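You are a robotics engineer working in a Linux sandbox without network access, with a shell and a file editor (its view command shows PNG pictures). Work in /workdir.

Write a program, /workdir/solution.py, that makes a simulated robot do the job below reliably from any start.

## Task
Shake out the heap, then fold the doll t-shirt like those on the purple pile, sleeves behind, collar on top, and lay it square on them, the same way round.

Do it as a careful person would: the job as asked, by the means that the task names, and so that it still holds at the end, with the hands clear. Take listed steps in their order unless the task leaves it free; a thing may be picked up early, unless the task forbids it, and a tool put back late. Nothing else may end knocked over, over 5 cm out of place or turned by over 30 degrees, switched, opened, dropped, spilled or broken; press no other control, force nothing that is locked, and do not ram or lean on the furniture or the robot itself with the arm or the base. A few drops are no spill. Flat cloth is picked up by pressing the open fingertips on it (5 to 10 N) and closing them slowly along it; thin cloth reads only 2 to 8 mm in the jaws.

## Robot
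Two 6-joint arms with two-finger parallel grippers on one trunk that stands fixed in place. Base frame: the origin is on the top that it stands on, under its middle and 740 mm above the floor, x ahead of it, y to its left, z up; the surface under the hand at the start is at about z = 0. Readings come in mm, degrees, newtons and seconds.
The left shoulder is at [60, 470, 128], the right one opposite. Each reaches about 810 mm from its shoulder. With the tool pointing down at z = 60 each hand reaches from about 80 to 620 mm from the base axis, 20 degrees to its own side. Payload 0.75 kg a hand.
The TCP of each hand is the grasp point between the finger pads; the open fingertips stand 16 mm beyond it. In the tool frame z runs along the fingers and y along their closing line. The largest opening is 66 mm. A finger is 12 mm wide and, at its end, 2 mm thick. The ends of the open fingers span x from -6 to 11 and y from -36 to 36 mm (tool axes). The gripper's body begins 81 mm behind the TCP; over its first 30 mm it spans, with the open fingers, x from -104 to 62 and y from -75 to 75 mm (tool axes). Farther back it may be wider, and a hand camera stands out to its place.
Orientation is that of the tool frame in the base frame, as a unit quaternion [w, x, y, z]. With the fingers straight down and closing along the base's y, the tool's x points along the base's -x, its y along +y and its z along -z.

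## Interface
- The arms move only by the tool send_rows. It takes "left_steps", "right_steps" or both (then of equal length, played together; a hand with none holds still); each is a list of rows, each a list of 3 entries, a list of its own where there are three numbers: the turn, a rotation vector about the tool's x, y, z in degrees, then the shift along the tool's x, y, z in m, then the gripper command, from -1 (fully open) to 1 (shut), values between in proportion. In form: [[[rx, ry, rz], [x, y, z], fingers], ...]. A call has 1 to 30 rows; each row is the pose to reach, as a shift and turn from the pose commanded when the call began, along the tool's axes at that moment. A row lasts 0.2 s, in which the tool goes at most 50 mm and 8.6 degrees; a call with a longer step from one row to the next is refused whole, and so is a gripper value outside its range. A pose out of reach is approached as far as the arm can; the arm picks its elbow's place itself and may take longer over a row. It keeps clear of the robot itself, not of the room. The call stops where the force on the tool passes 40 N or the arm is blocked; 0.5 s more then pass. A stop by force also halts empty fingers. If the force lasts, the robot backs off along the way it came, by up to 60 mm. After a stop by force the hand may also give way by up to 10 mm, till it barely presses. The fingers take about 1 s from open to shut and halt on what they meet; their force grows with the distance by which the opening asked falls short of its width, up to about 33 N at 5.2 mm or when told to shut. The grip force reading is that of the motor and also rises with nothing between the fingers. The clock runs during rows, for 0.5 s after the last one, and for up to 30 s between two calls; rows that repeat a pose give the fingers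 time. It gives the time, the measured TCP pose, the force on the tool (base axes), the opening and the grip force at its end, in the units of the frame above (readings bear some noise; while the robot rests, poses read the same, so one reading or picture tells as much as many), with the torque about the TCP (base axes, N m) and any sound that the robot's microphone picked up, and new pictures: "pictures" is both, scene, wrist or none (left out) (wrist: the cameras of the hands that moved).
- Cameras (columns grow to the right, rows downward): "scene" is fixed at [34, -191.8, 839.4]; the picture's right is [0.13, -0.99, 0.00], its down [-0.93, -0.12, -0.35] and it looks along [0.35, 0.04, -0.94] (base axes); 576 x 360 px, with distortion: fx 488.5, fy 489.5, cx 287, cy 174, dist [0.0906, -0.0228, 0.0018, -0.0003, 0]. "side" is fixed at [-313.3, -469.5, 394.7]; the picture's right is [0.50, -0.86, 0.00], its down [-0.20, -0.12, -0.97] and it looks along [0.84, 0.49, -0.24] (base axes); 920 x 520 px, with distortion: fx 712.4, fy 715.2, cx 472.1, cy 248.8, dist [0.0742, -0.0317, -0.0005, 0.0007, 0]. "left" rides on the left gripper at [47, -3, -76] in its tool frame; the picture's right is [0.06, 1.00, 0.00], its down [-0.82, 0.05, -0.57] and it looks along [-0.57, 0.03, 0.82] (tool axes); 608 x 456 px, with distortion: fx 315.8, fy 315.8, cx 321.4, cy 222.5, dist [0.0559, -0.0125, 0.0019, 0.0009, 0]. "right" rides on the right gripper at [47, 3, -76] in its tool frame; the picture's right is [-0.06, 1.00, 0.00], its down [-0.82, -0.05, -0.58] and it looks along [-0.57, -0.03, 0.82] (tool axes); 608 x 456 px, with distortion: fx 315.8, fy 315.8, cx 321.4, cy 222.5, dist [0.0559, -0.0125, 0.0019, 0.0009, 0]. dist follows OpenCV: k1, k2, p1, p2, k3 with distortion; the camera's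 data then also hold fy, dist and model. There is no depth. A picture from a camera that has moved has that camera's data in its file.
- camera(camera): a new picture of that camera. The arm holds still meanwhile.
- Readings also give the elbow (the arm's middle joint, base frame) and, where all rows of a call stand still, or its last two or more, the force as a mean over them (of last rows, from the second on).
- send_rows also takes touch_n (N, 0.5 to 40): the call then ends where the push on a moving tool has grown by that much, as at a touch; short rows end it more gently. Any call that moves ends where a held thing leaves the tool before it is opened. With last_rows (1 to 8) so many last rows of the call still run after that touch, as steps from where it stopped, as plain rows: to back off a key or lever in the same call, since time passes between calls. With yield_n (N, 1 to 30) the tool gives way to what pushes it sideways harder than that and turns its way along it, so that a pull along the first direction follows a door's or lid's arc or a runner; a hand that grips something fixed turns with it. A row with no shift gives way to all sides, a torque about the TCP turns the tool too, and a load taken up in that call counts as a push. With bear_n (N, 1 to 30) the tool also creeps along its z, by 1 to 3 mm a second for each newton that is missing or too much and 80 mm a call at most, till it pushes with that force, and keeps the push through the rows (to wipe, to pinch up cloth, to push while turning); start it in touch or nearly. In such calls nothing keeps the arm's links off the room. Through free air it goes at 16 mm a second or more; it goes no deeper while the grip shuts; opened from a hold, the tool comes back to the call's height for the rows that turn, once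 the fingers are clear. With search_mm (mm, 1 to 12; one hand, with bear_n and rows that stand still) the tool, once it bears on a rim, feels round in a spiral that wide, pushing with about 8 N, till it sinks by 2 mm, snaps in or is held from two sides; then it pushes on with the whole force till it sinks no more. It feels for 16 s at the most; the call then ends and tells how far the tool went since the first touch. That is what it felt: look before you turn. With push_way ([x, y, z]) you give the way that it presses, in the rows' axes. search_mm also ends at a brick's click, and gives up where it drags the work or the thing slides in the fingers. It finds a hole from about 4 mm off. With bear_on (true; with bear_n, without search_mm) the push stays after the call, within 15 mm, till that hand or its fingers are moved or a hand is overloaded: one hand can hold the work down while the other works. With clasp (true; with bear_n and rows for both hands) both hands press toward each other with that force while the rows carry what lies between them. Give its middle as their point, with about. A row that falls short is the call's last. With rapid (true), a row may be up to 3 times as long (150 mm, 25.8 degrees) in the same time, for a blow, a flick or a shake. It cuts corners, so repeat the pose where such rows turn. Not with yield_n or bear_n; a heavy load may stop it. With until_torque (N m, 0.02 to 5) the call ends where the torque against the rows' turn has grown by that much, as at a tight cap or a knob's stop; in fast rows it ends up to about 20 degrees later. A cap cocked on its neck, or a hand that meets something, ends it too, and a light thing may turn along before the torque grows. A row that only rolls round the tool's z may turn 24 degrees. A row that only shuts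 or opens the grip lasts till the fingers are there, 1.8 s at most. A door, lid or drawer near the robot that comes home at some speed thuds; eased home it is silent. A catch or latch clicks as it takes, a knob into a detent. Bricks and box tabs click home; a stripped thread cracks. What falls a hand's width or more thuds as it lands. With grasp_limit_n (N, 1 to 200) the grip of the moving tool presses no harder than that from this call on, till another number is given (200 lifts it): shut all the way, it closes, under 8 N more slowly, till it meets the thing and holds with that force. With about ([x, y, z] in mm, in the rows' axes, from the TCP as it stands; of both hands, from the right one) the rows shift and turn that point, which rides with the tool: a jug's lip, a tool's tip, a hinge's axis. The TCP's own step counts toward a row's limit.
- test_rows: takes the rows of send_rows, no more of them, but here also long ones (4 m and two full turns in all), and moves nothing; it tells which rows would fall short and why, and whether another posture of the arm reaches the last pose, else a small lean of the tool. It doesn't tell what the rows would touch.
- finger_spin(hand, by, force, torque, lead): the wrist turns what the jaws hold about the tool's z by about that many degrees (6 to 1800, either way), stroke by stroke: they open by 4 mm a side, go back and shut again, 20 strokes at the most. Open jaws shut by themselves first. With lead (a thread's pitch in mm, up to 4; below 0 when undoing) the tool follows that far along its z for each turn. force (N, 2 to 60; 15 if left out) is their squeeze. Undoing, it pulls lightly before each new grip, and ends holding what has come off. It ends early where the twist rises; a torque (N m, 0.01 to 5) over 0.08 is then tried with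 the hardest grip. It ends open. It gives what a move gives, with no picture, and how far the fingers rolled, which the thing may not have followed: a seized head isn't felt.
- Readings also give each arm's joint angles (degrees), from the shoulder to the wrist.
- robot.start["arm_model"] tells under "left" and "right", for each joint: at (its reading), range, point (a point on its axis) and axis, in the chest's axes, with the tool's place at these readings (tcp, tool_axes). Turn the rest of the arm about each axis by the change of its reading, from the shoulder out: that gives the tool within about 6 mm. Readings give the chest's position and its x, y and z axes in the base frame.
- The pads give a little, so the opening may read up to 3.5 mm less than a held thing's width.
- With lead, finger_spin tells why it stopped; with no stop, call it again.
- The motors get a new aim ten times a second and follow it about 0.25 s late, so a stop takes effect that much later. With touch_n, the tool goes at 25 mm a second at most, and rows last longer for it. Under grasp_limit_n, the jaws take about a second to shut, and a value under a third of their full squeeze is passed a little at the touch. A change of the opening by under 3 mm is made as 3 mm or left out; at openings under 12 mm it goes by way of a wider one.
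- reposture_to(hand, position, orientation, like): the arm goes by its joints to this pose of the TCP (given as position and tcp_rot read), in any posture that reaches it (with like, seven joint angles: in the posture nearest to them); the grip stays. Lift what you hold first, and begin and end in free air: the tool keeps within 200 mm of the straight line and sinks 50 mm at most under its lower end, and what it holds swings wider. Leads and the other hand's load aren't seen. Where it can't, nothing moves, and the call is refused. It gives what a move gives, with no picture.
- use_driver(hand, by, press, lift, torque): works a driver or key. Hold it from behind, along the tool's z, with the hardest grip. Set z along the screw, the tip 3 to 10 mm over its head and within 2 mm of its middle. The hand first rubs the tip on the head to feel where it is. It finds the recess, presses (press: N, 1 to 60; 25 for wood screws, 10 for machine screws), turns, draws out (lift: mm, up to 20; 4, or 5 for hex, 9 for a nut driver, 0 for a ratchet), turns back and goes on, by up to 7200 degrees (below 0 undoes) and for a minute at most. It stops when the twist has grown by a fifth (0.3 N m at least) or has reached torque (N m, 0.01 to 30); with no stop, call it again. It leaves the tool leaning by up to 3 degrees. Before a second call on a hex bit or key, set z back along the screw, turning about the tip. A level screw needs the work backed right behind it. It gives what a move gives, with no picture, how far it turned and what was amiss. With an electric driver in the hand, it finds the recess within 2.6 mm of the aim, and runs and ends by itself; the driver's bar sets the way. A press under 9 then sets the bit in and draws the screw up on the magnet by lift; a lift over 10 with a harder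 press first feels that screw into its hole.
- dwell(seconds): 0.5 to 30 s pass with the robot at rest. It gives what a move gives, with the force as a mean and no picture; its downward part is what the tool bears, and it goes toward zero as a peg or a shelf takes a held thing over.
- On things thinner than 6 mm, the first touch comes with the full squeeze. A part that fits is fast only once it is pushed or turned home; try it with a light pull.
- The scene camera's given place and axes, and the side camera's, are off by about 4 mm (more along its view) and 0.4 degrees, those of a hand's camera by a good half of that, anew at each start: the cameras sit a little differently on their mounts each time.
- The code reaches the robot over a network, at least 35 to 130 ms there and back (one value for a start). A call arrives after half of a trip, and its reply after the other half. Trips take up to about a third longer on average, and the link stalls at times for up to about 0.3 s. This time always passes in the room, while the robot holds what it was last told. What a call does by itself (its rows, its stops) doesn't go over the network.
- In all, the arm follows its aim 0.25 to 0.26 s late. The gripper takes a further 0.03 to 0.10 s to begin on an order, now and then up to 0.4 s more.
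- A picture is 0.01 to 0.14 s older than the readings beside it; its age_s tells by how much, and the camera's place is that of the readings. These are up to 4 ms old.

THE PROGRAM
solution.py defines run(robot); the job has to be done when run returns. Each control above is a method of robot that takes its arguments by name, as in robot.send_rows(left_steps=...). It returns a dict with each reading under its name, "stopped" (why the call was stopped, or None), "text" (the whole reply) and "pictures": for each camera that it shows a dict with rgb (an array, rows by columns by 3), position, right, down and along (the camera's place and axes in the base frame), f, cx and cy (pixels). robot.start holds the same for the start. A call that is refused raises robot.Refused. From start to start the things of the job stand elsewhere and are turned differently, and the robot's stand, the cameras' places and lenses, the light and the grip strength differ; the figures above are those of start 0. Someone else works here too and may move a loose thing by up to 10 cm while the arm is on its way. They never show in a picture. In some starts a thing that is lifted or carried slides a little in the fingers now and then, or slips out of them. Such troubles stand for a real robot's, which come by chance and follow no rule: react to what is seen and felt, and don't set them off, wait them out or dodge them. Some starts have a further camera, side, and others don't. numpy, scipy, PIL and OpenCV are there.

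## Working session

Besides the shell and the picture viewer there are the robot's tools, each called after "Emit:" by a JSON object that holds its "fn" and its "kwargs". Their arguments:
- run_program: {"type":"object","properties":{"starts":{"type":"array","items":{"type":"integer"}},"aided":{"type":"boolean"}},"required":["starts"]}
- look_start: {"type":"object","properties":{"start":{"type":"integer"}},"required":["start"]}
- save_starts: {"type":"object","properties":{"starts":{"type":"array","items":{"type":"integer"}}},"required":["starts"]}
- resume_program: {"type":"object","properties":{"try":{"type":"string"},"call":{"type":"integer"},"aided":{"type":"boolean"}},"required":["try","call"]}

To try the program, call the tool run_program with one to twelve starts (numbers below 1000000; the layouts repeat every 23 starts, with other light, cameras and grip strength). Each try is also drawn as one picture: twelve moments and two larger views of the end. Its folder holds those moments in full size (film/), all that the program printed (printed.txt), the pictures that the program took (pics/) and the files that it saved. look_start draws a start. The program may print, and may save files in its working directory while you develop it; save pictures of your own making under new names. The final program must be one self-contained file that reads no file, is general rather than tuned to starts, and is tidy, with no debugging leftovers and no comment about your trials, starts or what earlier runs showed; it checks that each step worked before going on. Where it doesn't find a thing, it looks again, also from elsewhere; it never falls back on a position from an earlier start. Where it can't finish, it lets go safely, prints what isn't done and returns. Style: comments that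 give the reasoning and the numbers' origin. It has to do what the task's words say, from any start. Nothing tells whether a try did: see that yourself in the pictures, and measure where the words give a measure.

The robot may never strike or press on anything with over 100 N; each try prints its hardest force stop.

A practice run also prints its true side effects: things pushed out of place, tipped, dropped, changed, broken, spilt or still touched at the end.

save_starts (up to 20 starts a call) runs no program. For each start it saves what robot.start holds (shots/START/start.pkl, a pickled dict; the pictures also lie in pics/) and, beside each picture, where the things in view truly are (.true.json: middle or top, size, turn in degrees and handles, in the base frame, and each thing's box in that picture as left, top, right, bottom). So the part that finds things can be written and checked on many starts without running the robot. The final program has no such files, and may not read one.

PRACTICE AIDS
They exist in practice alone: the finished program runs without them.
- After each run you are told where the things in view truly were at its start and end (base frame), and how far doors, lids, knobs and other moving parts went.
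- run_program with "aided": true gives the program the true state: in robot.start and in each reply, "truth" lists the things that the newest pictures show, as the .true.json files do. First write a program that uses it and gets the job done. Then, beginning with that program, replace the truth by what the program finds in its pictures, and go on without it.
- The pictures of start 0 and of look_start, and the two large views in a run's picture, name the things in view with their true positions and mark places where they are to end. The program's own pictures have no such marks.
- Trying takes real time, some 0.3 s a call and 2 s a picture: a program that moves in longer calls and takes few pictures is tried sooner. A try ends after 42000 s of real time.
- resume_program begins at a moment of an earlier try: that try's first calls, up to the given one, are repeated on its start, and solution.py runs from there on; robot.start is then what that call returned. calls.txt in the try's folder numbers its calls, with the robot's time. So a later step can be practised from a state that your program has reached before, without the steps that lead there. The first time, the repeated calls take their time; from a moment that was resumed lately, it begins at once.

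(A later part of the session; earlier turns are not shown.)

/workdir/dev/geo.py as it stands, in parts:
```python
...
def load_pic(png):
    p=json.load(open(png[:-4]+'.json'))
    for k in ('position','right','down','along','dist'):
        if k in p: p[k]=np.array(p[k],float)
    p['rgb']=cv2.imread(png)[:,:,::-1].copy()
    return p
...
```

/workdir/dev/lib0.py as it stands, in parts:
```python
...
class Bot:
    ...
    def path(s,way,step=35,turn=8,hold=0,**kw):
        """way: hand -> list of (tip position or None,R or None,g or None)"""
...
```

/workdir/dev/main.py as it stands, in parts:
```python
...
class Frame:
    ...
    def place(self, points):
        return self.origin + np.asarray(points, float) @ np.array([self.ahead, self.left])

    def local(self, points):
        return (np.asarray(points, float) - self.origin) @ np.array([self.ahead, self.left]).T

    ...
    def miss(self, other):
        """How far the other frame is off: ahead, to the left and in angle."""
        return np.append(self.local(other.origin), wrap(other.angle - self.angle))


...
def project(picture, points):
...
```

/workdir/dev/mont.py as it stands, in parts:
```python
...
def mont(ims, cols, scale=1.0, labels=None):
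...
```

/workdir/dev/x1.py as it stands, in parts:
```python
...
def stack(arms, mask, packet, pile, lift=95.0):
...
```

```bash
cd /workdir && sed -n 420,939p dev/main.py
```

```text
        table = np.array([misfit(spots, angle) for angle in choices])
        k, n = np.unravel_index(table.argmin(), table.shape)
        return table[k, n], spots[n], choices[k]

    _, spot, angle = best_of(centre, reach, 7.0, angles)
    cost, spot, angle = best_of(spot, 9.0, 1.5, angle + np.arange(-6.0, 6.1, 1.0))
    return Frame(Frame(spot, angle).place(-anchor), angle), float(cost)


def fit_near(parts, guess, reach, swing):
    centre = guess.place(edge_points(parts[0][2])[0].mean(0))
    return fit_edges(parts, centre, reach, guess.angle + np.arange(-swing, swing + 1.0, 6.0))


# The shirt's pattern, measured on it as it lies flat, from the middle between the collar's two points.
LENGTH, HALF_WIDTH = 338.0, 128.0
COLLAR_SIDE = [(-9.0, 18.0), (0.0, 41.0), (-20.0, 74.0)]
COLLAR = mirrored(COLLAR_SIDE) + COLLAR_SIDE
# A folded shirt of the pile and its print, from its middle. Each is 20 thick, and its face is rounded.
FOLDED_SIDE = [(74.0, 15.0), (84.0, 38.0), (72.0, 52.0), (66.0, 72.0), (40.0, 80.0), (-66.0, 73.0), (-86.0, 59.0)]
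PRINT_SIDE = [(-25.0, 28.0), (-45.0, 46.0), (-72.0, 46.0), (-86.0, 32.0)]
FOLDED, PRINT = (mirrored(side) + side + mirrored(side)[:1] for side in (FOLDED_SIDE, PRINT_SIDE))
PILE_FACE, STACK_FACE = 33.0, 60.0  # height of the top face's rim, without and with the new shirt

Sight = namedtuple('Sight', 'view mask')
Shirt = namedtuple('Shirt', 'frame length misfit')


def footprint(pile, margin):
    return (np.abs(pile.local(GRID)) < np.array([82.0, 82.0]) + margin).all(-1)


def see_shirt(arms, pile, height, spots=()):
    """The loose shirt: the largest purple thing beside the pile. A hand looks at spots that the scene camera misses."""
    park(arms)
    hidden = footprint(pile, 20.0)
    view = View(arms.picture('scene'), height, hidden=hidden)
    truths(arms, 'LOOK')
    for spot in spots:
        if sample(depth_map(view.inside), spot) < 10.0:
            hand = 'left' if spot[1] > -60.0 else 'right'
            picture = overlook(arms, hand, spot)
            offset, _ = offset_between(view, View(picture, height, hidden=hidden), spot, 230.0, 32.0)
            log(' fill', spot, offset, _)
            view.fill(View(picture, height, offset, hidden))
            park(arms)
    found = purple_things(view)
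    if not found:
        raise Halt('the shirt is not to be seen')
    return Sight(view, found[0])


def see_lying(arms, pile, guess, height, left=HALF_WIDTH, right=HALF_WIDTH):
    """Find collar and hem of the shirt that lies near the guess, with its sides so far from its middle."""
    spots = guess.place([(0.0, 0.0), (-15.0, 65.0), (-15.0, -65.0), (-LENGTH, left), (-LENGTH, -right)])
    sight = see_shirt(arms, pile, height, spots)
    collar, collar_misfit = fit_near([(sight.mask, sight.view.known, COLLAR)], guess, 42.0, 18.0)
    edge = Frame(collar.origin, guess.angle).local(outline(sight.mask))
    length = -edge[np.abs(edge[:, 1]) < 8.0, 0].min(initial=0.0)
    skirt = [(70.0, left), (0.0, left), (0.0, -right), (70.0, -right)]
    hem, hem_misfit = fit_near([(sight.mask, sight.view.known, skirt)], Frame(collar.origin - length * guess.ahead, guess.angle), 56.0, 18.0)
    axis = collar.origin - hem.origin
    log('lying', collar.origin, collar.angle, collar_misfit, '|', hem.origin, hem.angle, hem_misfit, '|', heading(axis), np.linalg.norm(axis))
    return sight, Shirt(Frame(collar.origin, heading(axis)), float(np.linalg.norm(axis)), max(collar_misfit, hem_misfit))


def top_face(view, mask):
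    """The mask without the side that the camera sees under the face, which takes up two thirds of the height."""
    side = (view.camera[:2] - GRID[mask].mean(0)) * 0.67 * view.height / view.camera[2]
    return mask & sample(mask | ~view.known, GRID + side)


def fit_pile(view):
    """The best fit of a folded shirt round any print in the view, as (frame, misfit), or None."""
    fits = []
    for mark in blobs(view.orange, 1200.0):  # a quarter of a print
        near = view.cloth & (np.linalg.norm(GRID - GRID[mark].mean(0), axis=-1) < 175.0)
        if (view.purple & near).sum() > mark.sum():
            known = view.wood | near
            fits.append(fit_edges([(top_face(view, near), known, FOLDED), (mark, known, PRINT)], GRID[near].mean(0), 63.0,
                                  np.arange(0.0, 360.0, 6.0)))
    return min(fits, key=lambda fit: fit[1], default=None)


def see_pile(arms, height, spots, hidden=NOTHING):
    """The pile by the scene camera or, where that shows too little of it, by the right hand's from over the spots."""
    park(arms, aloft=True)
    for spot in [None] + list(spots):
        view = View(arms.picture('scene') if spot is None else overlook(arms, 'right', np.array(spot)), height, hidden=hidden)
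        pile, misfit = fit_pile(view) or (None, np.inf)
        log('PILE', *(() if pile is None else (pile.origin, pile.angle, misfit, view.known[footprint(pile, 0.0)].mean())))
        truths(arms, ' rel', pile)
        if misfit < 7.0 and view.known[footprint(pile, 0.0)].mean() > 0.65:
            return pile
    raise Halt('the pile is not to be seen')


# ---------------------------------------------------------------- pinching, carrying and letting go
Grasp = namedtuple('Grasp', 'pose spot cost')
EMPTY, ONE_PLY = 0.5, 2.2  # the jaws read 0 when empty, 1.4 on a fold of one ply and 3 to 5 on a fold of both


def grasp_options(hand, mask, spot, closings, facing, width):
    """Pinches near the spot, best first: along one of the closing directions, with the camera within 90 degrees of
    facing, and with the fingers' whole way on the cloth, even if they land 5 mm off."""
    depth = depth_map(mask)
    centres = spot + np.stack(np.meshgrid(*[np.arange(-40.0, 41.0, 2.0)] * 2), -1).reshape(-1, 2)
    options = []
    for closing in closings:
        line = np.linspace(-width / 2, width / 2, 12)[:, None] * unit(closing)
        cost = np.linalg.norm(centres - spot, axis=1)
        for side in (-11.0, 0.0, 11.0):
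            under = sample(depth, centres[:, None] + line + side * unit(closing + 90.0))
            cost += 2.0 * np.maximum(0.0, (under <= 0).mean(1) * width - 4.0)
            if len(closings) > 1:  # where there is a choice, stay along the edge, off the heap's other layers
                cost += 0.15 * under.max(1)
        centre = centres[cost.argmin()]
        twist = wrap(facing + (closing - facing) % 180.0 - 90.0 - radial(hand, centre))
        yaw = radial(hand, centre) + twist
        for tilt in np.arange(-20.0, 46.0, 5.0):  # tilted about the closing line, so that both fingertips touch
            pose = Pose(at(centre, 0.0), yaw, tilt * unit(yaw), width)
            if (abs(twist) < 148 and abs(wrist_angles(hand, pose)[1]) < 155 and room(hand, pose) > 10
                    and strain(hand, pose.raised(3.0)) + strain(hand, pose.raised(35.0)) == 0):
                options.append(Grasp(pose, spot, cost.min() + 0.03 * abs(twist) + 0.004 * (tilt - 5.0) ** 2))
    return sorted(options, key=lambda grasp: grasp.cost)


def choose(options):
    pairs = sorted(((a, b) for a in options['left'] for b in options['right']), key=lambda p: p[0].cost + p[1].cost)
    for left, right in pairs[:3000]:
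        if clearance(left.pose, right.pose) > 40:
            return {'left': left, 'right': right}
    raise Halt('the two hands cannot both reach the shirt')


def take(arms, sight, options, height=0.0):
    """Pinch the cloth with both hands. Returns for each the shift from the map to the place that it has to aim at."""
    grasps = choose(options)
    log(' grasp', [(hand, g.pose.tip[:2], round(g.pose.yaw), g.pose.lean) for hand, g in grasps.items()])
    arms.move({hand: [grasp.pose.raised(95.0), grasp.pose.raised(35.0 + height)] for hand, grasp in grasps.items()})
    offsets, aims = {}, {}
    for hand, (pose, _, _) in grasps.items():
        offsets[hand], match = offset_between(sight.view, View(arms.picture(hand), sight.view.height), pose.tip, 55.0, 24.0)
        log(' offset', hand, offsets[hand], match * 100)
        if match < 0.6:
            raise Halt('the shirt is no longer where it was seen')
        # Under the press the soft arm slides outward and along its lean.
        aims[hand] = pose.shifted(offsets[hand] - 3.0 * unit(radial(hand, pose.tip)) - 0.12 * pose.lean)
    for enough in (ONE_PLY, ONE_PLY, EMPTY):
        arms.move({hand: [aim.raised(10.0 + height)] for hand, aim in aims.items()})
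        arms.pinch(aims)
        rep(arms, 'pinch', aims)
        aims = {hand: aim for hand, aim in aims.items() if arms.width(hand) < enough}
        if not aims:
            return offsets
        for hand, aim in aims.items():  # wider, and toward the cloth's edge, where its plies join
            closing = unit(aim.yaw + 90.0)
            nudge = np.clip((grasps[hand].spot - grasps[hand].pose.tip[:2]) @ closing, -5.0, 5.0)
            aims[hand] = aim.shifted(nudge * closing).but(width=aim.width + 6.0)
        opened = {hand: arms.pose[hand].but(width=aim.width) for hand, aim in aims.items()}
        arms.move({hand: [opened[hand].raised(10.0), opened[hand].raised(30.0), aim.raised(30.0)] for hand, aim in aims.items()})
    raise Halt('the fingers closed empty')


def carry(arms, ways, **options):
    arms.move(ways, **options)
    if min(arms.width(hand) for hand in ways) < EMPTY:
        raise Halt('the shirt slipped from the fingers')


def together(*stations):
    return {hand: [station[hand] for station in stations] for hand in HANDS}


def let_go(arms, aways):
    """Open just enough to free the fold, and leave by the given way, so that the fingers do not lift it again."""
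    opened = {hand: arms.pose[hand].but(width=28.0) for hand in aways}
    arms.move({hand: [opened[hand], opened[hand].shifted(5.0 * away, 2.0), opened[hand].shifted(17.0 * away, 45.0)]
               for hand, away in aways.items()}, step=16)


def slip_off(arms, back):
    """Leave a fold that the leaning fingers lie under: open about the lower finger and draw out sideways."""
    ways = {}
    for hand, pose in arms.pose.items():
        upper = pose.axes[:, 1] * np.sign(pose.axes[2, 1])
        opened = pose.but(tip=pose.tip + 12.0 * abs(upper[2]) * upper, width=30.0)
        ways[hand] = [opened, opened.shifted(24.0 * back, 14.0), opened.shifted(26.0 * back, 50.0)]
    arms.move(ways, step=12)


def release(arms, floor):
    """After a failed step: lower whatever is still held to this height, let go of it and draw the hands clear."""
    holding = {hand: pose for hand, pose in arms.pose.items() if pose.width == 0 and arms.width(hand) >= EMPTY}
    if holding:
        arms.attempt({hand: [pose.but(tip=at(pose.tip, min(pose.tip[2], floor)))] for hand, pose in holding.items()}, step=30)
    arms.attempt({hand: [pose.but(width=44.0)] for hand, pose in arms.pose.items()}, rest=2)
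    park(arms)


def press_and_slide(arms, rows):
    """Slide cloth with 5 N on the open fingertips of both hands. The poses lie a row apart, 10 mm over the touch."""
    arms.move({hand: [poses[0].raised(75.0), poses[0]] for hand, poses in rows.items()})
    if not arms.press({hand: [eased(hand, pose) for pose in poses[:1] * 4 + poses + poses[-1:]] for hand, poses in rows.items()}, 5.0):
        raise Halt('a hand was stopped on the cloth')
    rep(arms, 'slid')


# ---------------------------------------------------------------- shaking out and smoothing
# Where the shirt is spread: lying across in front of the robot, so that the left hand has both shoulders in reach and
# the right hand both corners of the hem.
SPREAD = Frame((345.0, 98.0), 75.0)
SPAN = 172.0  # half the distance between the pinches on the cuffs that leaves the shirt just taut


def abreast(centre, z, half, turn=0.0, leans=(24.0, 24.0)):
    """Both hands shut, facing each other on a line that is turned so far from the base's y."""
    out = unit(90.0 + turn)
    return {hand: Pose(at(np.array(centre) + side * half * out, z), turn - side * 90.0, -side * inward * out, 0.0)
            for hand, side, inward in zip(HANDS, (1, -1), leans)}


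def shake_out(arms, sight):
    """Take the heap by its two farthest ends, where the sleeves stick out; lift, shake and lay it down."""
    edge = outline(sight.mask)
    spans = np.linalg.norm(edge[:, None] - edge, axis=-1)
    ends = sorted(edge[list(np.unravel_index(spans.argmax(), spans.shape))], key=lambda p: -p[1])
    # The fingers close along the cuffs, roughly across the line between the ends; along it they catch the body too.
    closings = heading(ends[0] - ends[1]) + np.arange(90.0, 151.0, 10.0)
    take(arms, sight, {hand: grasp_options(hand, sight.mask, end, closings, radial(hand, end), 42.0) for hand, end in zip(HANDS, ends)})
    # One hand rises first, which draws its sleeve out of the heap without winding the body round the other.
    # At a height of 380 the shirt hangs free.
    left, right = (arms.pose[hand] for hand in HANDS)
    top = abreast((320, -45), 380, SPAN)
    carry(arms, {'right': [right.raised(70.0), abreast((360, -45), 250, 125)['right'], abreast((330, -45), 380, 125)['right'], top['right']],
                 'left': [left.raised(22.0), abreast((330, -45), 25, 70)['left'], abreast((330, -45), 115, 75)['left'], top['left']]})
    high = {hand: eased(hand, pose.raised(40.0)) for hand, pose in arms.pose.items()}
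    carry(arms, together(high))
    carry(arms, {hand: [pose.raised(z) for z in (-100.0, -100.0, 0.0, 0.0) * 2 + (-40.0,)] for hand, pose in high.items()},
          step=140, rapid=True, rest=2)
    rep(arms, 'shaken')
    # The hem touches down first and trails. The hands overshoot and come back, so that the yoke, which hangs over the
    # line between the cuffs, lands flat; the slack that this leaves is a pleat across the chest.
    way = [abreast((310, -70), 340, SPAN, part * SPREAD.angle, (12.0, 12.0)) for part in (0.33, 0.67)]
    way += [abreast(SPREAD.place([ahead, 0]), z, half, SPREAD.angle, (-4.0, 0.0))
            for ahead, z, half in ((-205, 300, SPAN), (-197, 230, SPAN), (8, 100, SPAN), (-95, 12, SPAN + 4))]
    carry(arms, together(*way))
    rep(arms, 'laid')
    let_go(arms, {'left': SPREAD.left, 'right': -SPREAD.left})


def smooth(arms, shirt):
    """One hand holds the collar down while the other wipes the hem away by the missing length and 24 mm for slip."""
    frame = shirt.frame
    holder = Pose(at(frame.place([-28.0, 0.0]), 10.0), frame.angle - 180.0, -31.0 * frame.ahead, 62.0)
    wiper = Pose(at(frame.place([32.0 - shirt.length, 0.0]), 10.0), frame.angle, 31.0 * frame.ahead, 62.0)
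    pulls = np.arange(0.0, LENGTH - shirt.length + 30.0, 12.0)
    press_and_slide(arms, {'left': [holder] * len(pulls), 'right': [wiper.shifted(-pull * frame.ahead) for pull in pulls]})


def spread(arms, pile):
    shake_out(arms, see_shirt(arms, pile, 3.0))
    frame = SPREAD
    for _ in range(3):
        sight, shirt = see_lying(arms, pile, frame, 3.0)
        if shirt.misfit > 7.0:
            break
        if shirt.length > LENGTH - 16.0:
            return sight, shirt
        smooth(arms, shirt)
        frame = shirt.frame
    raise Halt('the shirt does not lie flat')


# ---------------------------------------------------------------- folding the sides behind
# The creases' distance from the middle at shoulder and hem. The round fold adds about 6 mm, which makes the strip as
# wide as the pile; it narrows toward the hem so that the hem's corners stay hidden.
CREASE_TOP, CREASE_HEM, BULGE = 80.0, 68.0, 6.0
# The pinches' way as (outward, height, outward lean of the hand). They rise inward until the 125 mm of side and sleeve
# hang free, then sink outward, so that this flap trails and comes to lie underneath.
TUCK_RISE = ((-30, 40, 0), (-112, 106, 10), (-135, 125, 25))
TUCK_FALL = ((-106, 106, 30), (-52, 55, 40), (-24, 24, 45), (-16, 16, 45))


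def tuck(arms, sight, shirt, side):
    """Fold one side (1 left, -1 right) under, by two pinches on the crease, closed across it."""
    frame = shirt.frame
    out = side * frame.left
    spots = {'left': (-42.0, side * CREASE_TOP), 'right': (18.0 - shirt.length, side * CREASE_HEM)}
    offsets = take(arms, sight, {hand: grasp_options(hand, sight.mask, frame.place(spots[hand]), [frame.angle + 90.0], facing, 40.0)
                                 for hand, facing in zip(HANDS, (frame.angle - 180.0, frame.angle))})
    ways = {}
    for hand, apart in zip(HANDS, (3.0, -3.0 - max(0.0, LENGTH - shirt.length))):  # keeps the crease taut
        pose = arms.pose[hand]
        grip = arms.measured(hand).tip[:2] + apart * frame.ahead
        log(' from', hand, frame.local(grip - offsets[hand]))
        ways[hand] = [pose.but(tip=at(grip + far * out, z), lean=pose.lean - roll * out) for far, z, roll in TUCK_RISE + TUCK_FALL]
    carry(arms, {hand: way[:len(TUCK_RISE)] for hand, way in ways.items()}, step=25)
    carry(arms, {hand: way[len(TUCK_RISE):] for hand, way in ways.items()}, step=20)
    rep(arms, 'tucked')
    slip_off(arms, out)


def fold_sides(arms, pile, sight, shirt):
    for side, height, left in ((-1, 5.0, HALF_WIDTH), (1, 8.0, CREASE_HEM + BULGE)):
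        tuck(arms, sight, shirt, side)
        sight, shirt = see_lying(arms, pile, shirt.frame, height, left, CREASE_HEM + BULGE)
        widest = (side * shirt.frame.local(outline(sight.mask))[:, 1]).max()
        log(' widest', widest)
        if shirt.misfit > 7.0 or widest > HALF_WIDTH:
            raise Halt('a side did not fold under')
    return shirt


# Where the strip lies for the last fold: along the robot's front, with room for the pile behind its hem, and with both
# hands in reach of its waist all the way over the pile.
RUNWAY = Frame((648.0, 12.0), 19.0)


def turn_strip(arms, pile, shirt):
    """Slide the strip to the runway with a hand on each end; lifted, its folds would open."""
    frames = [shirt.frame.toward(RUNWAY, part) for part in np.linspace(0.0, 1.0, 22)]
    press_and_slide(arms, {hand: [Pose(at(frame.place([ahead, 0.0]), z), frame.angle + turn, NIL, 30.0) for frame in frames]
                           for hand, ahead, z, turn in (('left', -62.0, 18.0, -90.0), ('right', -280.0, 12.0, 90.0))})
    sight, shirt = see_lying(arms, pile, RUNWAY, 8.0, CREASE_HEM + BULGE, CREASE_HEM + BULGE)
    if shirt.misfit > 7.0:
        raise Halt('the strip came apart')
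    return sight, shirt


# ---------------------------------------------------------------- pushing the pile
# The open fingers push on one of the pile's sides: the fold, the right, the collar or the left. It then moves square
# to that side and follows wide bends. Places are complex numbers here, and angles radians.
PUSH_WAYS = np.exp(1j * np.radians([0.0, 85.0, 180.0, -85.0]))  # the sides taper by 5 degrees toward the fold
PUSH_EDGES = np.array([77.0, 74.0, 87.0, 74.0])  # from the middle to where the fingers touch
PILE_RIM = np.array([a + 1j * b for a in (-80.0, 0.0, 80.0) for b in (-80.0, 0.0, 80.0)])
# In a bend the push acts (radius of gyration)^2 / (bend's radius) off the middle: 22 mm at this radius, and the
# fingers stand 35 mm off.
TIGHTEST = 290.0


def swept(spot, angle, shift, turn):
    """Where a steady motion, with its shift in the pile's own axes, takes the pile."""
    return spot + shift * np.sinc(turn / (2 * np.pi)) * np.exp(1j * (angle + turn / 2)), angle + turn


def side_of(shift):
    return np.round(np.angle(shift) / (np.pi / 2)).astype(int) % 4


def push_price(shift, turn):
    """In mm of way: each new push counts 120, and bends and sideways drift, which is not followed, count extra."""
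    own = shift / PUSH_WAYS[side_of(shift)]
    bend = TIGHTEST * turn / np.maximum(own.real, 1.0)
    return np.where(np.abs(bend) < 1.01, 120.0 + own.real + 40.0 * bend ** 2 + 1.5 * own.imag ** 2, np.inf)


def hindrance(free, spot, angle, shift, turn):
    """A further price where pile or fingers come near something, or the hand has to work close to the wall."""
    def space(points):
        return sample(free, np.stack([points.real, points.imag], -1))

    parts = np.linspace(0.0, 1.0, 7)[:, None]
    spots, angles = swept(spot, angle, parts * shift, parts * turn)
    rim = space(spots + np.exp(1j * angles) * PILE_RIM[:, None, None]).min(0)
    side = side_of(shift)
    fingers = spots[0] - np.exp(1j * angles[0]) * PUSH_WAYS[side] * (PUSH_EDGES[side] + 35.0 + np.array([[-40j], [40j]]))
    squeeze = (np.minimum(rim[[0, -1]].min(0), 18.0) - rim.min(0), 8.0 - rim[-1], 12.0 - space(fingers).min(0),
               200.0 - np.abs(fingers.mean(0) - complex(*SHOULDER['right'][:2])))
    return 30.0 * np.maximum(squeeze, 0.0).sum(0) + 0.05 * np.maximum(0.0, SIDE_WALL + 100.0 - fingers.imag.mean(0)) ** 2


def plan_push(free, pile, goal, slack):
    """The first push (shift, turn) of the cheapest series of up to three that ends well within slack of the goal."""
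    side, length, bend = (a.ravel() for a in np.meshgrid(range(4), np.geomspace(25.0, 320.0, 16), np.linspace(-1.0, 1.0, 9)))
    shift, turn = PUSH_WAYS[side] * length, bend * length / TIGHTEST
    start, end = ((complex(*frame.origin), np.radians(frame.angle)) for frame in (pile, goal))
    # The first push is one of these or none, the last one of these or a small miss, and the middle one joins the two.
    misses = np.array([a.ravel() for a in np.meshgrid(*[np.linspace(-0.45, 0.45, 5)] * 3)])
    firsts = np.append(push_price(shift, turn) + hindrance(free, *start, shift, turn), 0.0)
    lasts = np.append(push_price(shift, turn) + hindrance(free, *swept(*end, -shift, -turn), shift, turn), 200.0 * (misses ** 2).sum(0))
    misses *= np.array(slack)[:, None]
    a, alpha = swept(*start, np.append(shift, 0.0), np.append(turn, 0.0))
    b, beta = swept(*end, np.append(-shift, misses[0] + 1j * misses[1]), np.append(-turn, np.radians(misses[2])))
    middle_turn = beta - alpha[:, None]
    middle = (b - a[:, None]) / swept(0.0, alpha[:, None], 1.0, middle_turn)[0]
    prices = firsts[:, None] + push_price(middle, middle_turn) + lasts
    i, j = np.unravel_index(np.argsort(prices, axis=None)[:6000], prices.shape)
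    prices = prices[i, j] + hindrance(free, a[i], alpha[i], middle[i, j], middle_turn[i, j])
    i, j = i[prices.argmin()], j[prices.argmin()]
    log('  plan', prices.min(), [(int(side_of(s)), int(abs(s)), int(np.degrees(t))) for s, t in ([(shift[i], turn[i])] if i < len(shift) else []) + [(middle[i, j], middle_turn[i, j])] + ([(shift[j], turn[j])] if j < len(shift) else [])])
    return (shift[i], turn[i]) if i < len(shift) else (middle[i, j], middle_turn[i, j])


def pusher(pile, side, gap, flip):
    """The right hand at a side of the pile, at the lower shirt's height. It leans away by 22 degrees so that only its
    tips touch; by the wall it has to lean over the pile instead, and then stands farther off."""
    way = pile.angle + np.degrees(np.angle(PUSH_WAYS[side]))
    for tilt in np.arange(22.0, -31.0, -3.0):
        stand_off = gap and max(gap + 0.5 * min(tilt, 0.0), 24.0 - 0.3 * tilt)
        back = PUSH_EDGES[side] + stand_off + (11.0 if flip % 360 else 6.0)  # the fingertips' faces, as specified
        pose = Pose(at(pile.origin - back * unit(way), 11.0), way + flip, tilt * unit(way), WIDEST)
        if room('right', pose) > 4 and strain('right', pose) == 0:
            break
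    return pose


def push(arms, pile, shift, turn, top):
    """One push on a pile of this height. Returns where the pile should now be."""
    side = int(side_of(shift))
    parts = np.linspace(0.0, 1.0, int(max(abs(shift) / 20.0, abs(np.degrees(turn)) / 4.0)) + 2)
    frames = [Frame((spot.real, spot.imag), np.degrees(angle))
              for spot, angle in zip(*swept(complex(*pile.origin), np.radians(pile.angle), parts * shift, parts * turn))]

    def awkwardness(flip):  # the hand may face the pile or away from it
        ends = pusher(frames[0], side, 38.0, flip), pusher(frames[-1], side, 0.0, flip)
        twist = max(abs(pose.yaw - radial('right', pose.tip)) for pose in ends)
        upright = sum(22.0 - pose.lean @ unit(pose.yaw - flip) for pose in ends)
        return 0.1 * twist + 5.0 * max(0.0, twist - 145.0) + 3.0 * max(0.0, -room('right', ends[0])) + upright

    flip = min((0.0, 180.0, -180.0), key=awkwardness)
    first, last = pusher(frames[0], side, 38.0, flip), pusher(frames[-1], side, 0.0, flip)
    arms.move({'right': [first.raised(top + 45.0), first.raised(top)]})
    landed = not arms.attempt({'right': [first]}, step=20) or arms.measured('right').tip[2] > 26.0
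    rep(arms, ' down', ['right'])
    if landed:  # on the pile rather than beside it: look again
        return pile
    arms.move({'right': [pusher(frame, side, 0.0, flip) for frame in frames]}, step=25)
    rep(arms, ' pushed', ['right'])
    log('   tilt', first.lean @ unit(first.yaw - flip), 'flip', flip, 'to', frames[-1].origin, frames[-1].angle)
    last = last.shifted(-18.0 * unit(last.yaw - flip))
    arms.move({'right': [last, last.raised(top + 30.0)]}, step=30)
    return frames[-1]


def bring(arms, pile, goal, slack, face, taken=NOTHING):
    """Push the pile, round the cells that are taken, till it is seen within slack of the goal."""
    x, y = GRID[..., 0], GRID[..., 1]
    free = depth_map(~(taken | (y < SIDE_WALL) | (x > BACK_WALL) | (np.hypot(x, y) < MAST_FOOT)
                       | (np.linalg.norm(GRID - SHOULDER['right'][:2], axis=-1) < BASE_PLATE)))
    hidden = depth_map(taken) > -12.0  # seen at the pile's height, things on the table shift by up to 12 mm
    for count in range(7):
        if (np.abs(goal.miss(pile)) < np.array(slack) * (1.0 + 0.2 * max(0, count - 2))).all():
            log('BROUGHT', count, goal.miss(pile), arms.reading['time'])
            return pile
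        guess = push(arms, pile, *plan_push(free, pile, goal, slack), face + 18.0)
        pile = see_pile(arms, face, [guess.origin, pile.origin], hidden)
    raise Halt('the pile could not be pushed into place')


# ---------------------------------------------------------------- the last fold, onto the pile
WAIST = -184.0  # the last crease: a folded shirt's length from the collar, and the fold's round
FOLD_END = -78.0  # where the pinches end on the pile; the fold bulges a little beyond them


def halve_onto(arms, sight, shirt, pile):
    """Lift the strip at the waist and draw it over the pile: the hem half trails underneath, the collar half on top."""
    frame = shirt.frame
    edge = frame.local(outline(sight.mask))
    band = edge[np.abs(edge[:, 0] - WAIST) < 10.0][:, 1]
    spots = {'left': band.max() - 22.0, 'right': band.min() + 22.0}  # far enough in to hold the flaps as well
    offsets = take(arms, sight, {hand: grasp_options(hand, sight.mask, frame.place([WAIST, left]), [frame.angle], frame.angle - np.sign(left) * 90.0, 44.0)
                                 for hand, left in spots.items()}, 8.0)
    held = dict(arms.pose)
    grips = {hand: frame.local(arms.measured(hand).tip[:2] - offsets[hand]) for hand in HANDS}
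    middle = (band.min() + band.max()) / 2
    log(' band', band.min(), band.max(), 'grips', grips)

    def station(pile, part, z):
        now = frame.toward(Frame(pile.place([FOLD_END - WAIST, -middle]), pile.angle), part)
        turn = wrap(now.angle - frame.angle)
        # The hands spread by a twentieth to keep the crease taut, and lean into the pull.
        return {hand: Pose(at(now.place(grips[hand] * [1.0, 1.05]) + offsets[hand], z), pose.yaw + turn,
                           Frame(NIL, turn).place(pose.lean) - 12.0 * part * now.ahead, 0.0) for hand, pose in held.items()}

    high = HIGH(arms)
    carry(arms, together(*(station(pile, part, z) for part, z in ((0.04, 32), (0.22, 0.8 * high), (0.45, high)))), step=22)
    snap(arms)
    carry(arms, together(station(pile, 0.78, high)), step=22, rest=1)
    snap(arms)
    # The trailing cloth may take the top shirt along. Its fold end still shows beyond the hands.
    view = View(arms.picture('scene'), PILE_FACE, hidden=pile.local(GRID)[..., 0] > -40.0)
    rear, print_rear = (side[-2:] + mirrored(side[-2:]) for side in (FOLDED_SIDE, PRINT_SIDE))
    moved, misfit = fit_near([(top_face(view, view.cloth), view.known, [(-45.0, 74.0)] + rear + [(-45.0, -74.0)]),
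                              (view.orange, view.known, print_rear)], pile, 35.0, 6.0)
    log('MID', pile.miss(moved), misfit)
    truths(arms, ' rel', pile)
    if misfit < 4.0:
        pile = Frame(pile.place([min(pile.miss(moved)[0], 0.0), 0.0]), pile.angle)
    carry(arms, together(station(pile, 0.93, 0.5 * high + 35), station(pile, 1.0, 64)), step=22, rest=1)
    rep(arms, 'dragged')
    snap(arms)
    let_go(arms, {hand: NIL for hand in HANDS})
    return pile


def run(robot):
    arms = Arms(robot)
    right_side = [(350.0, -440.0), (350.0, -280.0), (520.0, -420.0)]  # between them they cover the right arm's reach
    try:
        pile = see_pile(arms, PILE_FACE, right_side)
        sight, shirt = turn_strip(arms, pile, fold_sides(arms, pile, *spread(arms, pile)))
        snap(arms)
        hidden = depth_map(sight.mask) > -12.0
        home = see_pile(arms, PILE_FACE, [pile.origin] + right_side, hidden)
        stage = Frame(shirt.frame.place([-shirt.length - 110.0, 0.0]), shirt.frame.angle)
        pile = bring(arms, home, stage, (18.0, 18.0, 7.0), PILE_FACE, sight.mask)
        pile = halve_onto(arms, sight, shirt, pile)
        stack = see_pile(arms, STACK_FACE, [pile.origin])
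        log('STACK', pile.miss(stack))
        truths(arms, 'LAID')
        snap(arms)
        bring(arms, stack, home, (20.0, 20.0, 8.0), STACK_FACE)
        park(arms, aloft=True)
        truths(arms, 'END')
        snap(arms)
    except Halt as why:
        print('Not done:', why)
        log('HALT', why)
        release(arms, 60.0)
```

```bash
cd /workdir && cat dev/dbg2.py dev/mk.py dev/fake.py dev/t3.py; cat dev/stages.py; ls runs | tail -30
```

```text
np.set_printoptions(precision=0,suppress=True,linewidth=220)
_LOG=open('log.txt','w')
def log(*a):
    print(' '.join(str(round(float(x),1) if isinstance(x,(float,np.floating)) else x) for x in a).replace('array','').replace('.,',',').replace('.]',']').replace('. ',' '),file=_LOG,flush=True)
def things(A):
    T=A.reading.get('truth') or []
    return T.get('things',T) if isinstance(T,dict) else T
def truths(A,tag,rel=None):
    T=things(A)
    P=sorted([t for t in T if 'folded' in t['name']],key=lambda t:-t['centre'][2]); P=[Frame(t['centre'][:2],t['yaw']+90) for t in P]
    if tag==' rel':
        if rel is not None and P: log('  true rel',[rel.miss(p) for p in P])
        return
    for t in T:
        if 'purple' in t['name']:
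            if tag=='LOOK': log(tag,'oc',np.array(t['own_corners']).astype(int).tolist(),'neck',np.array(t['neck']).astype(int).tolist(),'open',t['lies_open']*100,'top',t['top_z'])
            elif P:
                f=P[0]; L=lambda q:np.c_[f.local(np.array(q)[:,:2]),np.array(q)[:,2]].round().astype(int).tolist()
                log(tag,'pile',f.origin,f.angle,'lower',[f.miss(p) for p in P[1:]],'corners',L(t['corners']),'oc',L(t['own_corners']),'neck',L([t['neck']]),'centre',L([t['centre']]),'top',t['top_z'],{k:v for k,v in t.items() if k not in('name','centre','corners','top_z','own_corners','neck','box')})
            else: log(tag,t)
def rep(A,tag,hands=('left','right')):
    s=f"{tag} t={A.reading['time']:.1f}"
    for h in hands:
        p=A.measured(h).tip; s+=f" | {h[0]} {p.round().astype(int)} e={(p-A.pose[h].tip).round().astype(int)} w={A.width(h)}"
    log(s)
def snap(A):
    if 'side' in A.robot.start['pictures']: A.picture('side')
def note(reply):
    for l in reply['text'].split('\n'):
        if l.strip() and not l.startswith(('time','left_','right_','chest','pictures','left joints','right joints','stops so')): log('   TEXT',l[:200])
def audit(A,rows):
    n=len(next(iter(rows.values())))
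    P=[{h:rows[h][k] if h in rows else A.pose[h] for h in HANDS} for k in range(n)]
    c=[clearance(p['left'],p['right']) for p in P]; k=int(np.argmin(c))
    if c[k]<20: log('   NEAR',c[k],P[k]['left'].tip,P[k]['right'].tip)
    for h in rows:
        for name,f,lim in (('STRAIN',lambda p:strain(h,p),3),('ROOM',lambda p:-room(h,p),-2),('ROLL',lambda p:abs(wrist_angles(h,p)[1]),155)):
            p=max(rows[h],key=f)
            if f(p)>lim: log('   '+name,h,f(p),p.tip,p.yaw,p.lean)
def HIGH(A):
    h=(125.0,150.0)[int(abs(A.robot.start['pictures']['scene']['position'][0])*7)%2]; log('HIGH',h); return h
PILES=[(313,-485,22),(398,-467,-22),(263,-432,6),(301,-444,8),(339,-481,-14),(325,-430,-2),(392,-432,-15),(437,-415,38),(375,-488,-17),(410,-411,29),(377,-479,-22),(390,-464,-21),(347,-470,11),(430,-455,25),(405,-473,-30),(336,-401,6),(386,-427,-27),(312,-421,-8),(418,-426,10),(444,-480,28),(371,-375,-20),(393,-377,-19),(307,-406,24)]
import sys,re,ast
s=open('/workdir/dev/main.py').read()
if sys.argv[1]=='dev': s=s.replace('#DEBUG\n',open('/workdir/dev/dbg2.py').read())
else: s=''.join(l for l in s.replace('\n#DEBUG\n','').splitlines(True) if not re.match(r'\s*(log|rep|snap|audit|note|truths)\(',l))
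ast.parse(s); open('/workdir/solution.py','w').write(s); print(len(s.splitlines()),'lines')
"""Kinematic dry run with synthetic pictures: checks code paths, reach and clearances."""
import sys,pickle,os,time,numpy as np,cv2
from scipy.spatial.transform import Rotation as Rot
os.chdir('/tmp'); src=open('/workdir/solution.py').read(); S={}; exec(compile(src,'solution.py','exec'),S)
class Fake:
    class Refused(Exception): pass
    def __init__(s,n):
        s.start=pickle.load(open(f'/workdir/shots/{n}/start.pkl','rb')); s.r={k:v for k,v in s.start.items() if k!='truth'}; s.t=0
    def send_rows(s,**k):
        for h in ('left','right'):
            rows=k.get(h+'_steps')
            if not rows: continue
            assert len(rows)<=30
            w,x,y,z=s.r[h+'_tcp_rot']; R=Rot.from_quat([x,y,z,w]); p=np.array(s.r[h+'_position']); lp,lR=p,R; m=3 if k.get('rapid') else 1
            for rv,d,g in rows:
                q=p+R.apply(np.array(d)*1000); Q=R*Rot.from_rotvec(np.radians(rv))
                assert np.linalg.norm(q-lp)<=50*m and np.degrees((lR.inv()*Q).magnitude())<=8.6*m,(h,np.linalg.norm(q-lp),np.degrees((lR.inv()*Q).magnitude()))
                lp,lR=q,Q
            if 'bear_n' in k: lp=lp-[0,0,7]
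            x,y,z,w=lR.as_quat(); s.r[h+'_position']=lp.tolist(); s.r[h+'_tcp_rot']=[w,x,y,z]; s.r[h+'_grip_width']=max(3,33*(1-g)); n=len(rows)
        s.t+=.2*n+.6
        return dict(s.r,stopped=None,text='',time=s.t)
    def camera(s,camera): return dict(s.r,time=s.t,pictures={camera:s.start['pictures'].get(camera)})
def shape(frame,pts):
    m=np.zeros(S['GRID'].shape[:2],np.uint8); P=(frame.place(pts)-S['ORIGIN'])/S['CELL']
    cv2.fillPoly(m,[P[:,::-1].round().astype(np.int32)],1); return m>0
half=[(-9,18),(0,41),(-33,105),(-75,203),(-146,176),(-135,128),(-338,128)]
FULL=S['mirrored'](half)+half
"""offline perception checks of main.py on old runs"""
import sys,glob,re; sys.path.insert(0,'/workdir/dev')
from fake import S; from geo import *
F=S['Frame']; G=S['GRID']; V=S['View']
print('offsets old/new')
for s in (0,1,2,3,6,10,12):
    d=f'/workdir/runs/026_start{s}/'; L=open(d+'log.txt').read().split('\n')
    gr=[re.match(r' grasp (\w+) \[\s*(\S+)\s+(\S+)\s*\]',l) for l in L if l.startswith(' grasp')]; of=[l for l in L if l.startswith(' offset')]
    sc=sorted(glob.glob(d+'pics/*_scene.png')); W=[f for f in sorted(glob.glob(d+'pics/*_left.png')+glob.glob(d+'pics/*_right.png')) if '000_' not in f]
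    o=''
    for k,(g,f) in enumerate(zip(gr,W)):
        prev=[x for x in sc if x[-13:]<f[f.rindex('/')+1:]][-1 if k<6 else -2]; h=(3,3,5,8)[k//2]
        off,m=S['offset_between'](V(load_pic(prev),h),V(load_pic(f),h),np.array([float(g[2]),float(g[3])]),55.,24.)
        old=[int(float(x)) for x in re.findall(r'-?\d+\.',of[k])[:2]]; o+=f'{old}{off.astype(int).tolist()}{m*100:.0f} '
    print(s,o.replace(', ',','))
print('stack fits')
for s in (0,1,2,3,6,7,10,12):
    d=f'/workdir/runs/026_start{s}/'; L=open(d+'log.txt').read().split('\n'); P=[eval(l[6:]) for l in L if l.startswith('PILES')]
    if len(P)<2 or not P[1]: continue
    c,a=max(P[1],key=lambda p:p[0][2]); T=F(c[:2],a)
    fr,m=S['fit_pile'](V(load_pic(sorted(glob.glob(d+'pics/*_scene.png'))[-2]),60.)); print(s,T.miss(fr),round(m,1),[l for l in L if l.startswith('final')])
print('home fits')
for s in (46,47,48,49,50,53,54,58,60,62,65,66):
    P=S['PILES'][s%23]; T=F(P[:2],P[2]); v=V(load_pic(sorted(glob.glob(f'/workdir/runs/027_start{s}/pics/*_scene.png'))[2]),33.)
    fr,m=S['fit_pile'](v); print(s,T.miss(fr),round(m,1),round(v.known[S['footprint'](fr,0)].mean(),2),end='; ')
"""stages.py run starts idx-list(from the end or front) res box [cols]"""
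import sys,glob
sys.path.insert(0,'/workdir/dev')
from geo import *; from mont import mont
pre,st,idx,res,box=sys.argv[1],sys.argv[2].split(','),[int(k) for k in sys.argv[3].split(',')],float(sys.argv[4]),eval(sys.argv[5])
cols=int(sys.argv[6]) if len(sys.argv)>6 else len(st); z=float(sys.argv[7]) if len(sys.argv)>7 else 5
ims=[];lab=[]
for k in idx:
    for s in st:
        fs=sorted(glob.glob(f'/workdir/runs/{pre}_start{s}/pics/*_scene.png'))
        if -len(fs)<=k<len(fs):
            im=ortho(load_pic(fs[k]),*box,z,res)[:,:,::-1]; ims.append((255*(im/255.)**.7).astype(np.uint8)); lab.append(s+':'+fs[k].split('/')[-1][:3])
        else: ims.append(np.zeros((4,4,3),np.uint8)); lab.append('')
cv2.imwrite('/workdir/view/a.png',mont(ims,cols,1,lab))
025_start10
025_start12
025_start2
025_start20
025_start3
025_start5
026_start0
026_start1
026_start10
026_start11
026_start12
026_start2
026_start3
026_start4
026_start5
026_start6
026_start7
026_start8
027_start46
027_start47
027_start48
027_start49
027_start50
027_start53
027_start54
027_start58
027_start60
027_start62
027_start65
027_start66
```

```bash
cd /workdir && cat dev/geo.py dev/mont.py; ls runs/027_start46/pics | head -40; grep -h -E "PILES|final" runs/026_start{0,1,2,3,6,7,10,12}/log.txt | cut -c1-400
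```

```text
import numpy as np, cv2, json, pickle, glob
def load_pic(png):
    p=json.load(open(png[:-4]+'.json'))
    for k in ('position','right','down','along','dist'):
        if k in p: p[k]=np.array(p[k],float)
    p['rgb']=cv2.imread(png)[:,:,::-1].copy()
    return p
def project(p,P):
    d=np.asarray(P,float)-p['position']
    z=d@p['along']; z=np.where(z<1,1,z)
    x=d@p['right']/z; y=d@p['down']/z
    k1,k2,p1,p2,k3=p.get('dist',np.zeros(5))
    r2=np.minimum(x*x+y*y,2.5)
    s=1+k1*r2+k2*r2*r2+k3*r2**3
    xd=x*s+2*p1*x*y+p2*(r2+2*x*x); yd=y*s+p1*(r2+2*y*y)+2*p2*x*y
    return np.stack([p['cx']+p['f']*xd,p['cy']+p.get('fy',p['f'])*yd],-1)
def ortho(p,x0=0,x1=720,y0=-680,y1=400,z=0,res=1.0,interp=cv2.INTER_CUBIC):
    X,Y=np.meshgrid(np.arange(x1,x0,-res),np.arange(y1,y0,-res),indexing='ij')
    uv=project(p,np.stack([X,Y,np.full_like(X,z,dtype=float)],-1)).astype(np.float32)
    return cv2.remap(p['rgb'],uv[...,0],uv[...,1],interp)
def grid(im,x1,y1,res,step=100):
    im=im.copy()
    h,w=im.shape[:2]
    for x in range(-1000,1000,step):
        r=int((x1-x)/res)
        if 0<=r<h: cv2.line(im,(0,r),(w,r),(0,255,255),1); cv2.putText(im,str(x),(2,r-2),0,.45,(255,255,255),1)
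    for y in range(-1000,1000,step):
        c=int((y1-y)/res)
        if 0<=c<w: cv2.line(im,(c,0),(c,h),(0,255,255),1); cv2.putText(im,str(y),(c+2,12),0,.45,(255,255,255),1)
    return im
import cv2, numpy as np, sys
def mont(ims, cols, scale=1.0, labels=None):
    ims=[cv2.resize(i,None,fx=scale,fy=scale,interpolation=cv2.INTER_AREA if scale<1 else cv2.INTER_CUBIC) for i in ims]
    h=max(i.shape[0] for i in ims); w=max(i.shape[1] for i in ims)
    rows=(len(ims)+cols-1)//cols
    out=np.zeros((rows*h,cols*w,3),np.uint8)
    for k,i in enumerate(ims):
        r,c=divmod(k,cols); out[r*h:r*h+i.shape[0],c*w:c*w+i.shape[1]]=i
        if labels: cv2.putText(out,str(labels[k]),(c*w+4,r*h+16),0,0.55,(0,255,255),2)
    return out
if __name__=='__main__':
    out,cols,scale=sys.argv[1],int(sys.argv[2]),float(sys.argv[3])
    fs=sys.argv[4:]
    cv2.imwrite(out,mont([cv2.imread(f) for f in fs],cols,scale,[f.split('/')[-1][:-4] if '000_' not in f else f.split('/')[-3] for f in fs]))
000_left.json
000_left.png
000_right.json
000_right.png
000_scene.json
000_scene.png
000_side.json
000_side.png
002_scene.json
002_scene.png
009_right.json
009_right.png
011_right.json
011_right.png
014_scene.json
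014_scene.png
021_scene.json
021_scene.png
028_scene.json
028_scene.png
035_scene.json
035_scene.png
042_scene.json
042_scene.png
049_scene.json
049_scene.png
056_scene.json
056_scene.png
PILES [([223.0, -139.0, 30.0], 17.0), ([231.0, -128.0, 10.0], 15.0)]
PILES [([191.0, -141.0, 30.0], 10.0), ([222.0, -131.0, 10.0], 12.0)]
final [-22.1  -3.5] -1.0 [200.9 179.4]
PILES [([223.0, -136.0, 10.0], 12.0), ([194.0, -148.0, 30.0], 10.0)]
PILES [([247.0, -162.0, 30.0], 8.0), ([257.0, -154.0, 10.0], 6.0)]
PILES [([201.0, -198.0, 30.0], 23.0), ([249.0, -157.0, 10.0], 8.0)]
final [-32.  -10.6] 14.0 [225.  180.1]
PILES [([250.0, -163.0, 10.0], 8.0), ([207.0, -215.0, 30.0], 23.0)]
PILES [([231.0, -234.0, 10.0], 5.0), ([228.0, -148.0, 28.0], 17.0)]
PILES [([231.0, -234.0, 10.0], 5.0), ([174.0, -143.0, 25.0], -2.0)]
final [-36.1 -26. ] 3.0 [209.2 250. ]
PILES [([222.0, -265.0, 26.0], 234.0), ([82.0, -93.0, 33.0], 233.0)]
PILES [([265.0, -247.0, 10.0], 4.0), ([224.0, -138.0, 23.0], 6.0)]
PILES [([265.0, -247.0, 10.0], 4.0), ([224.0, -138.0, 23.0], 6.0)]
final [  4.7 -45.9] 4.0 [178.8 270. ]
PILES [([235.0, -173.0, 10.0], 8.0), ([279.0, -293.0, 27.0], 20.0)]
PILES [([226.0, -137.0, 30.0], 16.0), ([234.0, -126.0, 10.0], 14.0)]
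PILES [([219.0, -138.0, 30.0], 12.0), ([233.0, -126.0, 10.0], 13.0)]
final [-7.1 -4.4] 1.0 [183.5 186.2]
PILES [([221.0, -142.0, 30.0], 12.0), ([234.0, -128.0, 10.0], 12.0)]
PILES [([235.0, -133.0, 30.0], 19.0), ([242.0, -121.0, 10.0], 16.0)]
PILES [([198.0, -143.0, 30.0], 18.0), ([241.0, -122.0, 10.0], 16.0)]
final [-22.5  -4.1] -2.0 [210.7 176.1]
PILES [([241.0, -124.0, 10.0], 17.0), ([198.0, -146.0, 30.0], 18.0)]
PILES [([232.0, -117.0, 30.0], 13.0), ([241.0, -106.0, 10.0], 10.0)]
PILES [([223.0, -118.0, 30.0], 9.0), ([240.0, -107.0, 10.0], 10.0)]
final [-7.2  2.5] -1.0 [182.7 184.7]
PILES [([223.0, -121.0, 30.0], 9.0), ([240.0, -109.0, 10.0], 10.0)]
PILES [([228.0, -149.0, 30.0], 16.0), ([236.0, -139.0, 10.0], 13.0)]
PILES [([192.0, -185.0, 30.0], 39.0), ([223.0, -147.0, 10.0], 17.0)]
final [-22.5   0.7] 19.0 [226.4 177.4]
PILES [([242.0, -188.0, 10.0], 13.0), ([210.0, -234.0, 30.0], 35.0)]
```

```bash
cd /workdir && cat > dev/t4.py <<'E'
import sys,glob; sys.path.insert(0,'/workdir/dev')
from fake import S; from geo import *; from mont import mont
F=S['Frame']; V=S['View']
ims=[];lab=[]
def draw(pic,T,z,fr=None):
    a,b=np.meshgrid(np.arange(140,-140,-1.),np.arange(140,-140,-1.),indexing='ij')
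    P=T.place(np.stack([a,b],-1)); uv=project(pic,np.dstack([P,np.full(a.shape,z)])).astype(np.float32)
    im=cv2.remap(pic['rgb'],uv[...,0],uv[...,1],cv2.INTER_CUBIC)[:,:,::-1]; im=(255*(im/255.)**.7).astype(np.uint8).copy()
    for f,c in ((T,(0,255,0)),(fr,(255,255,0))):
        if f is None: continue
        for L in (S['FOLDED'],S['PRINT']):
            q=T.local(f.place(L)); cv2.polylines(im,[(140-q[:,::-1]).round().astype(np.int32)],False,c,1)
    return im
for s in (0,1,6,7,10,12):
    d=f'/workdir/runs/026_start{s}/'; L=open(d+'log.txt').read().split('\n'); P=[eval(l[6:]) for l in L if l.startswith('PILES')]
    c,a=max(P[1],key=lambda p:p[0][2]); T=F(c[:2],a); pic=load_pic(sorted(glob.glob(d+'pics/*_scene.png'))[-2])
    fr,m=S['fit_pile'](V(pic,60.)); ims.append(draw(pic,T,60.,fr)); lab.append(s)
for s in (46,47,48,49,50,53):
    P=S['PILES'][s%23]; T=F(P[:2],P[2]); pic=load_pic(sorted(glob.glob(f'/workdir/runs/027_start{s}/pics/*_scene.png'))[1])
    r=S['fit_pile'](V(pic,33.)); ims.append(draw(pic,T,33.,r and r[0])); lab.append(s); print(s,r and (T.miss(r[0]),r[1]))
cv2.imwrite('/workdir/view/a.png',mont(ims,6,1,lab))
E
python3 dev/t4.py
```

```text
46 None
47 (array([-1., -2.,  1.]), 3.6787583131294745)
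48 (array([-7., -2., -1.]), 5.174288235701524)
49 (array([-2.,  5.,  0.]), 4.44169989653996)
50 (array([-5.,  7.,  1.]), 4.191745324568315)
53 (array([-1., -4.,  0.]), 5.046250482658287)
```

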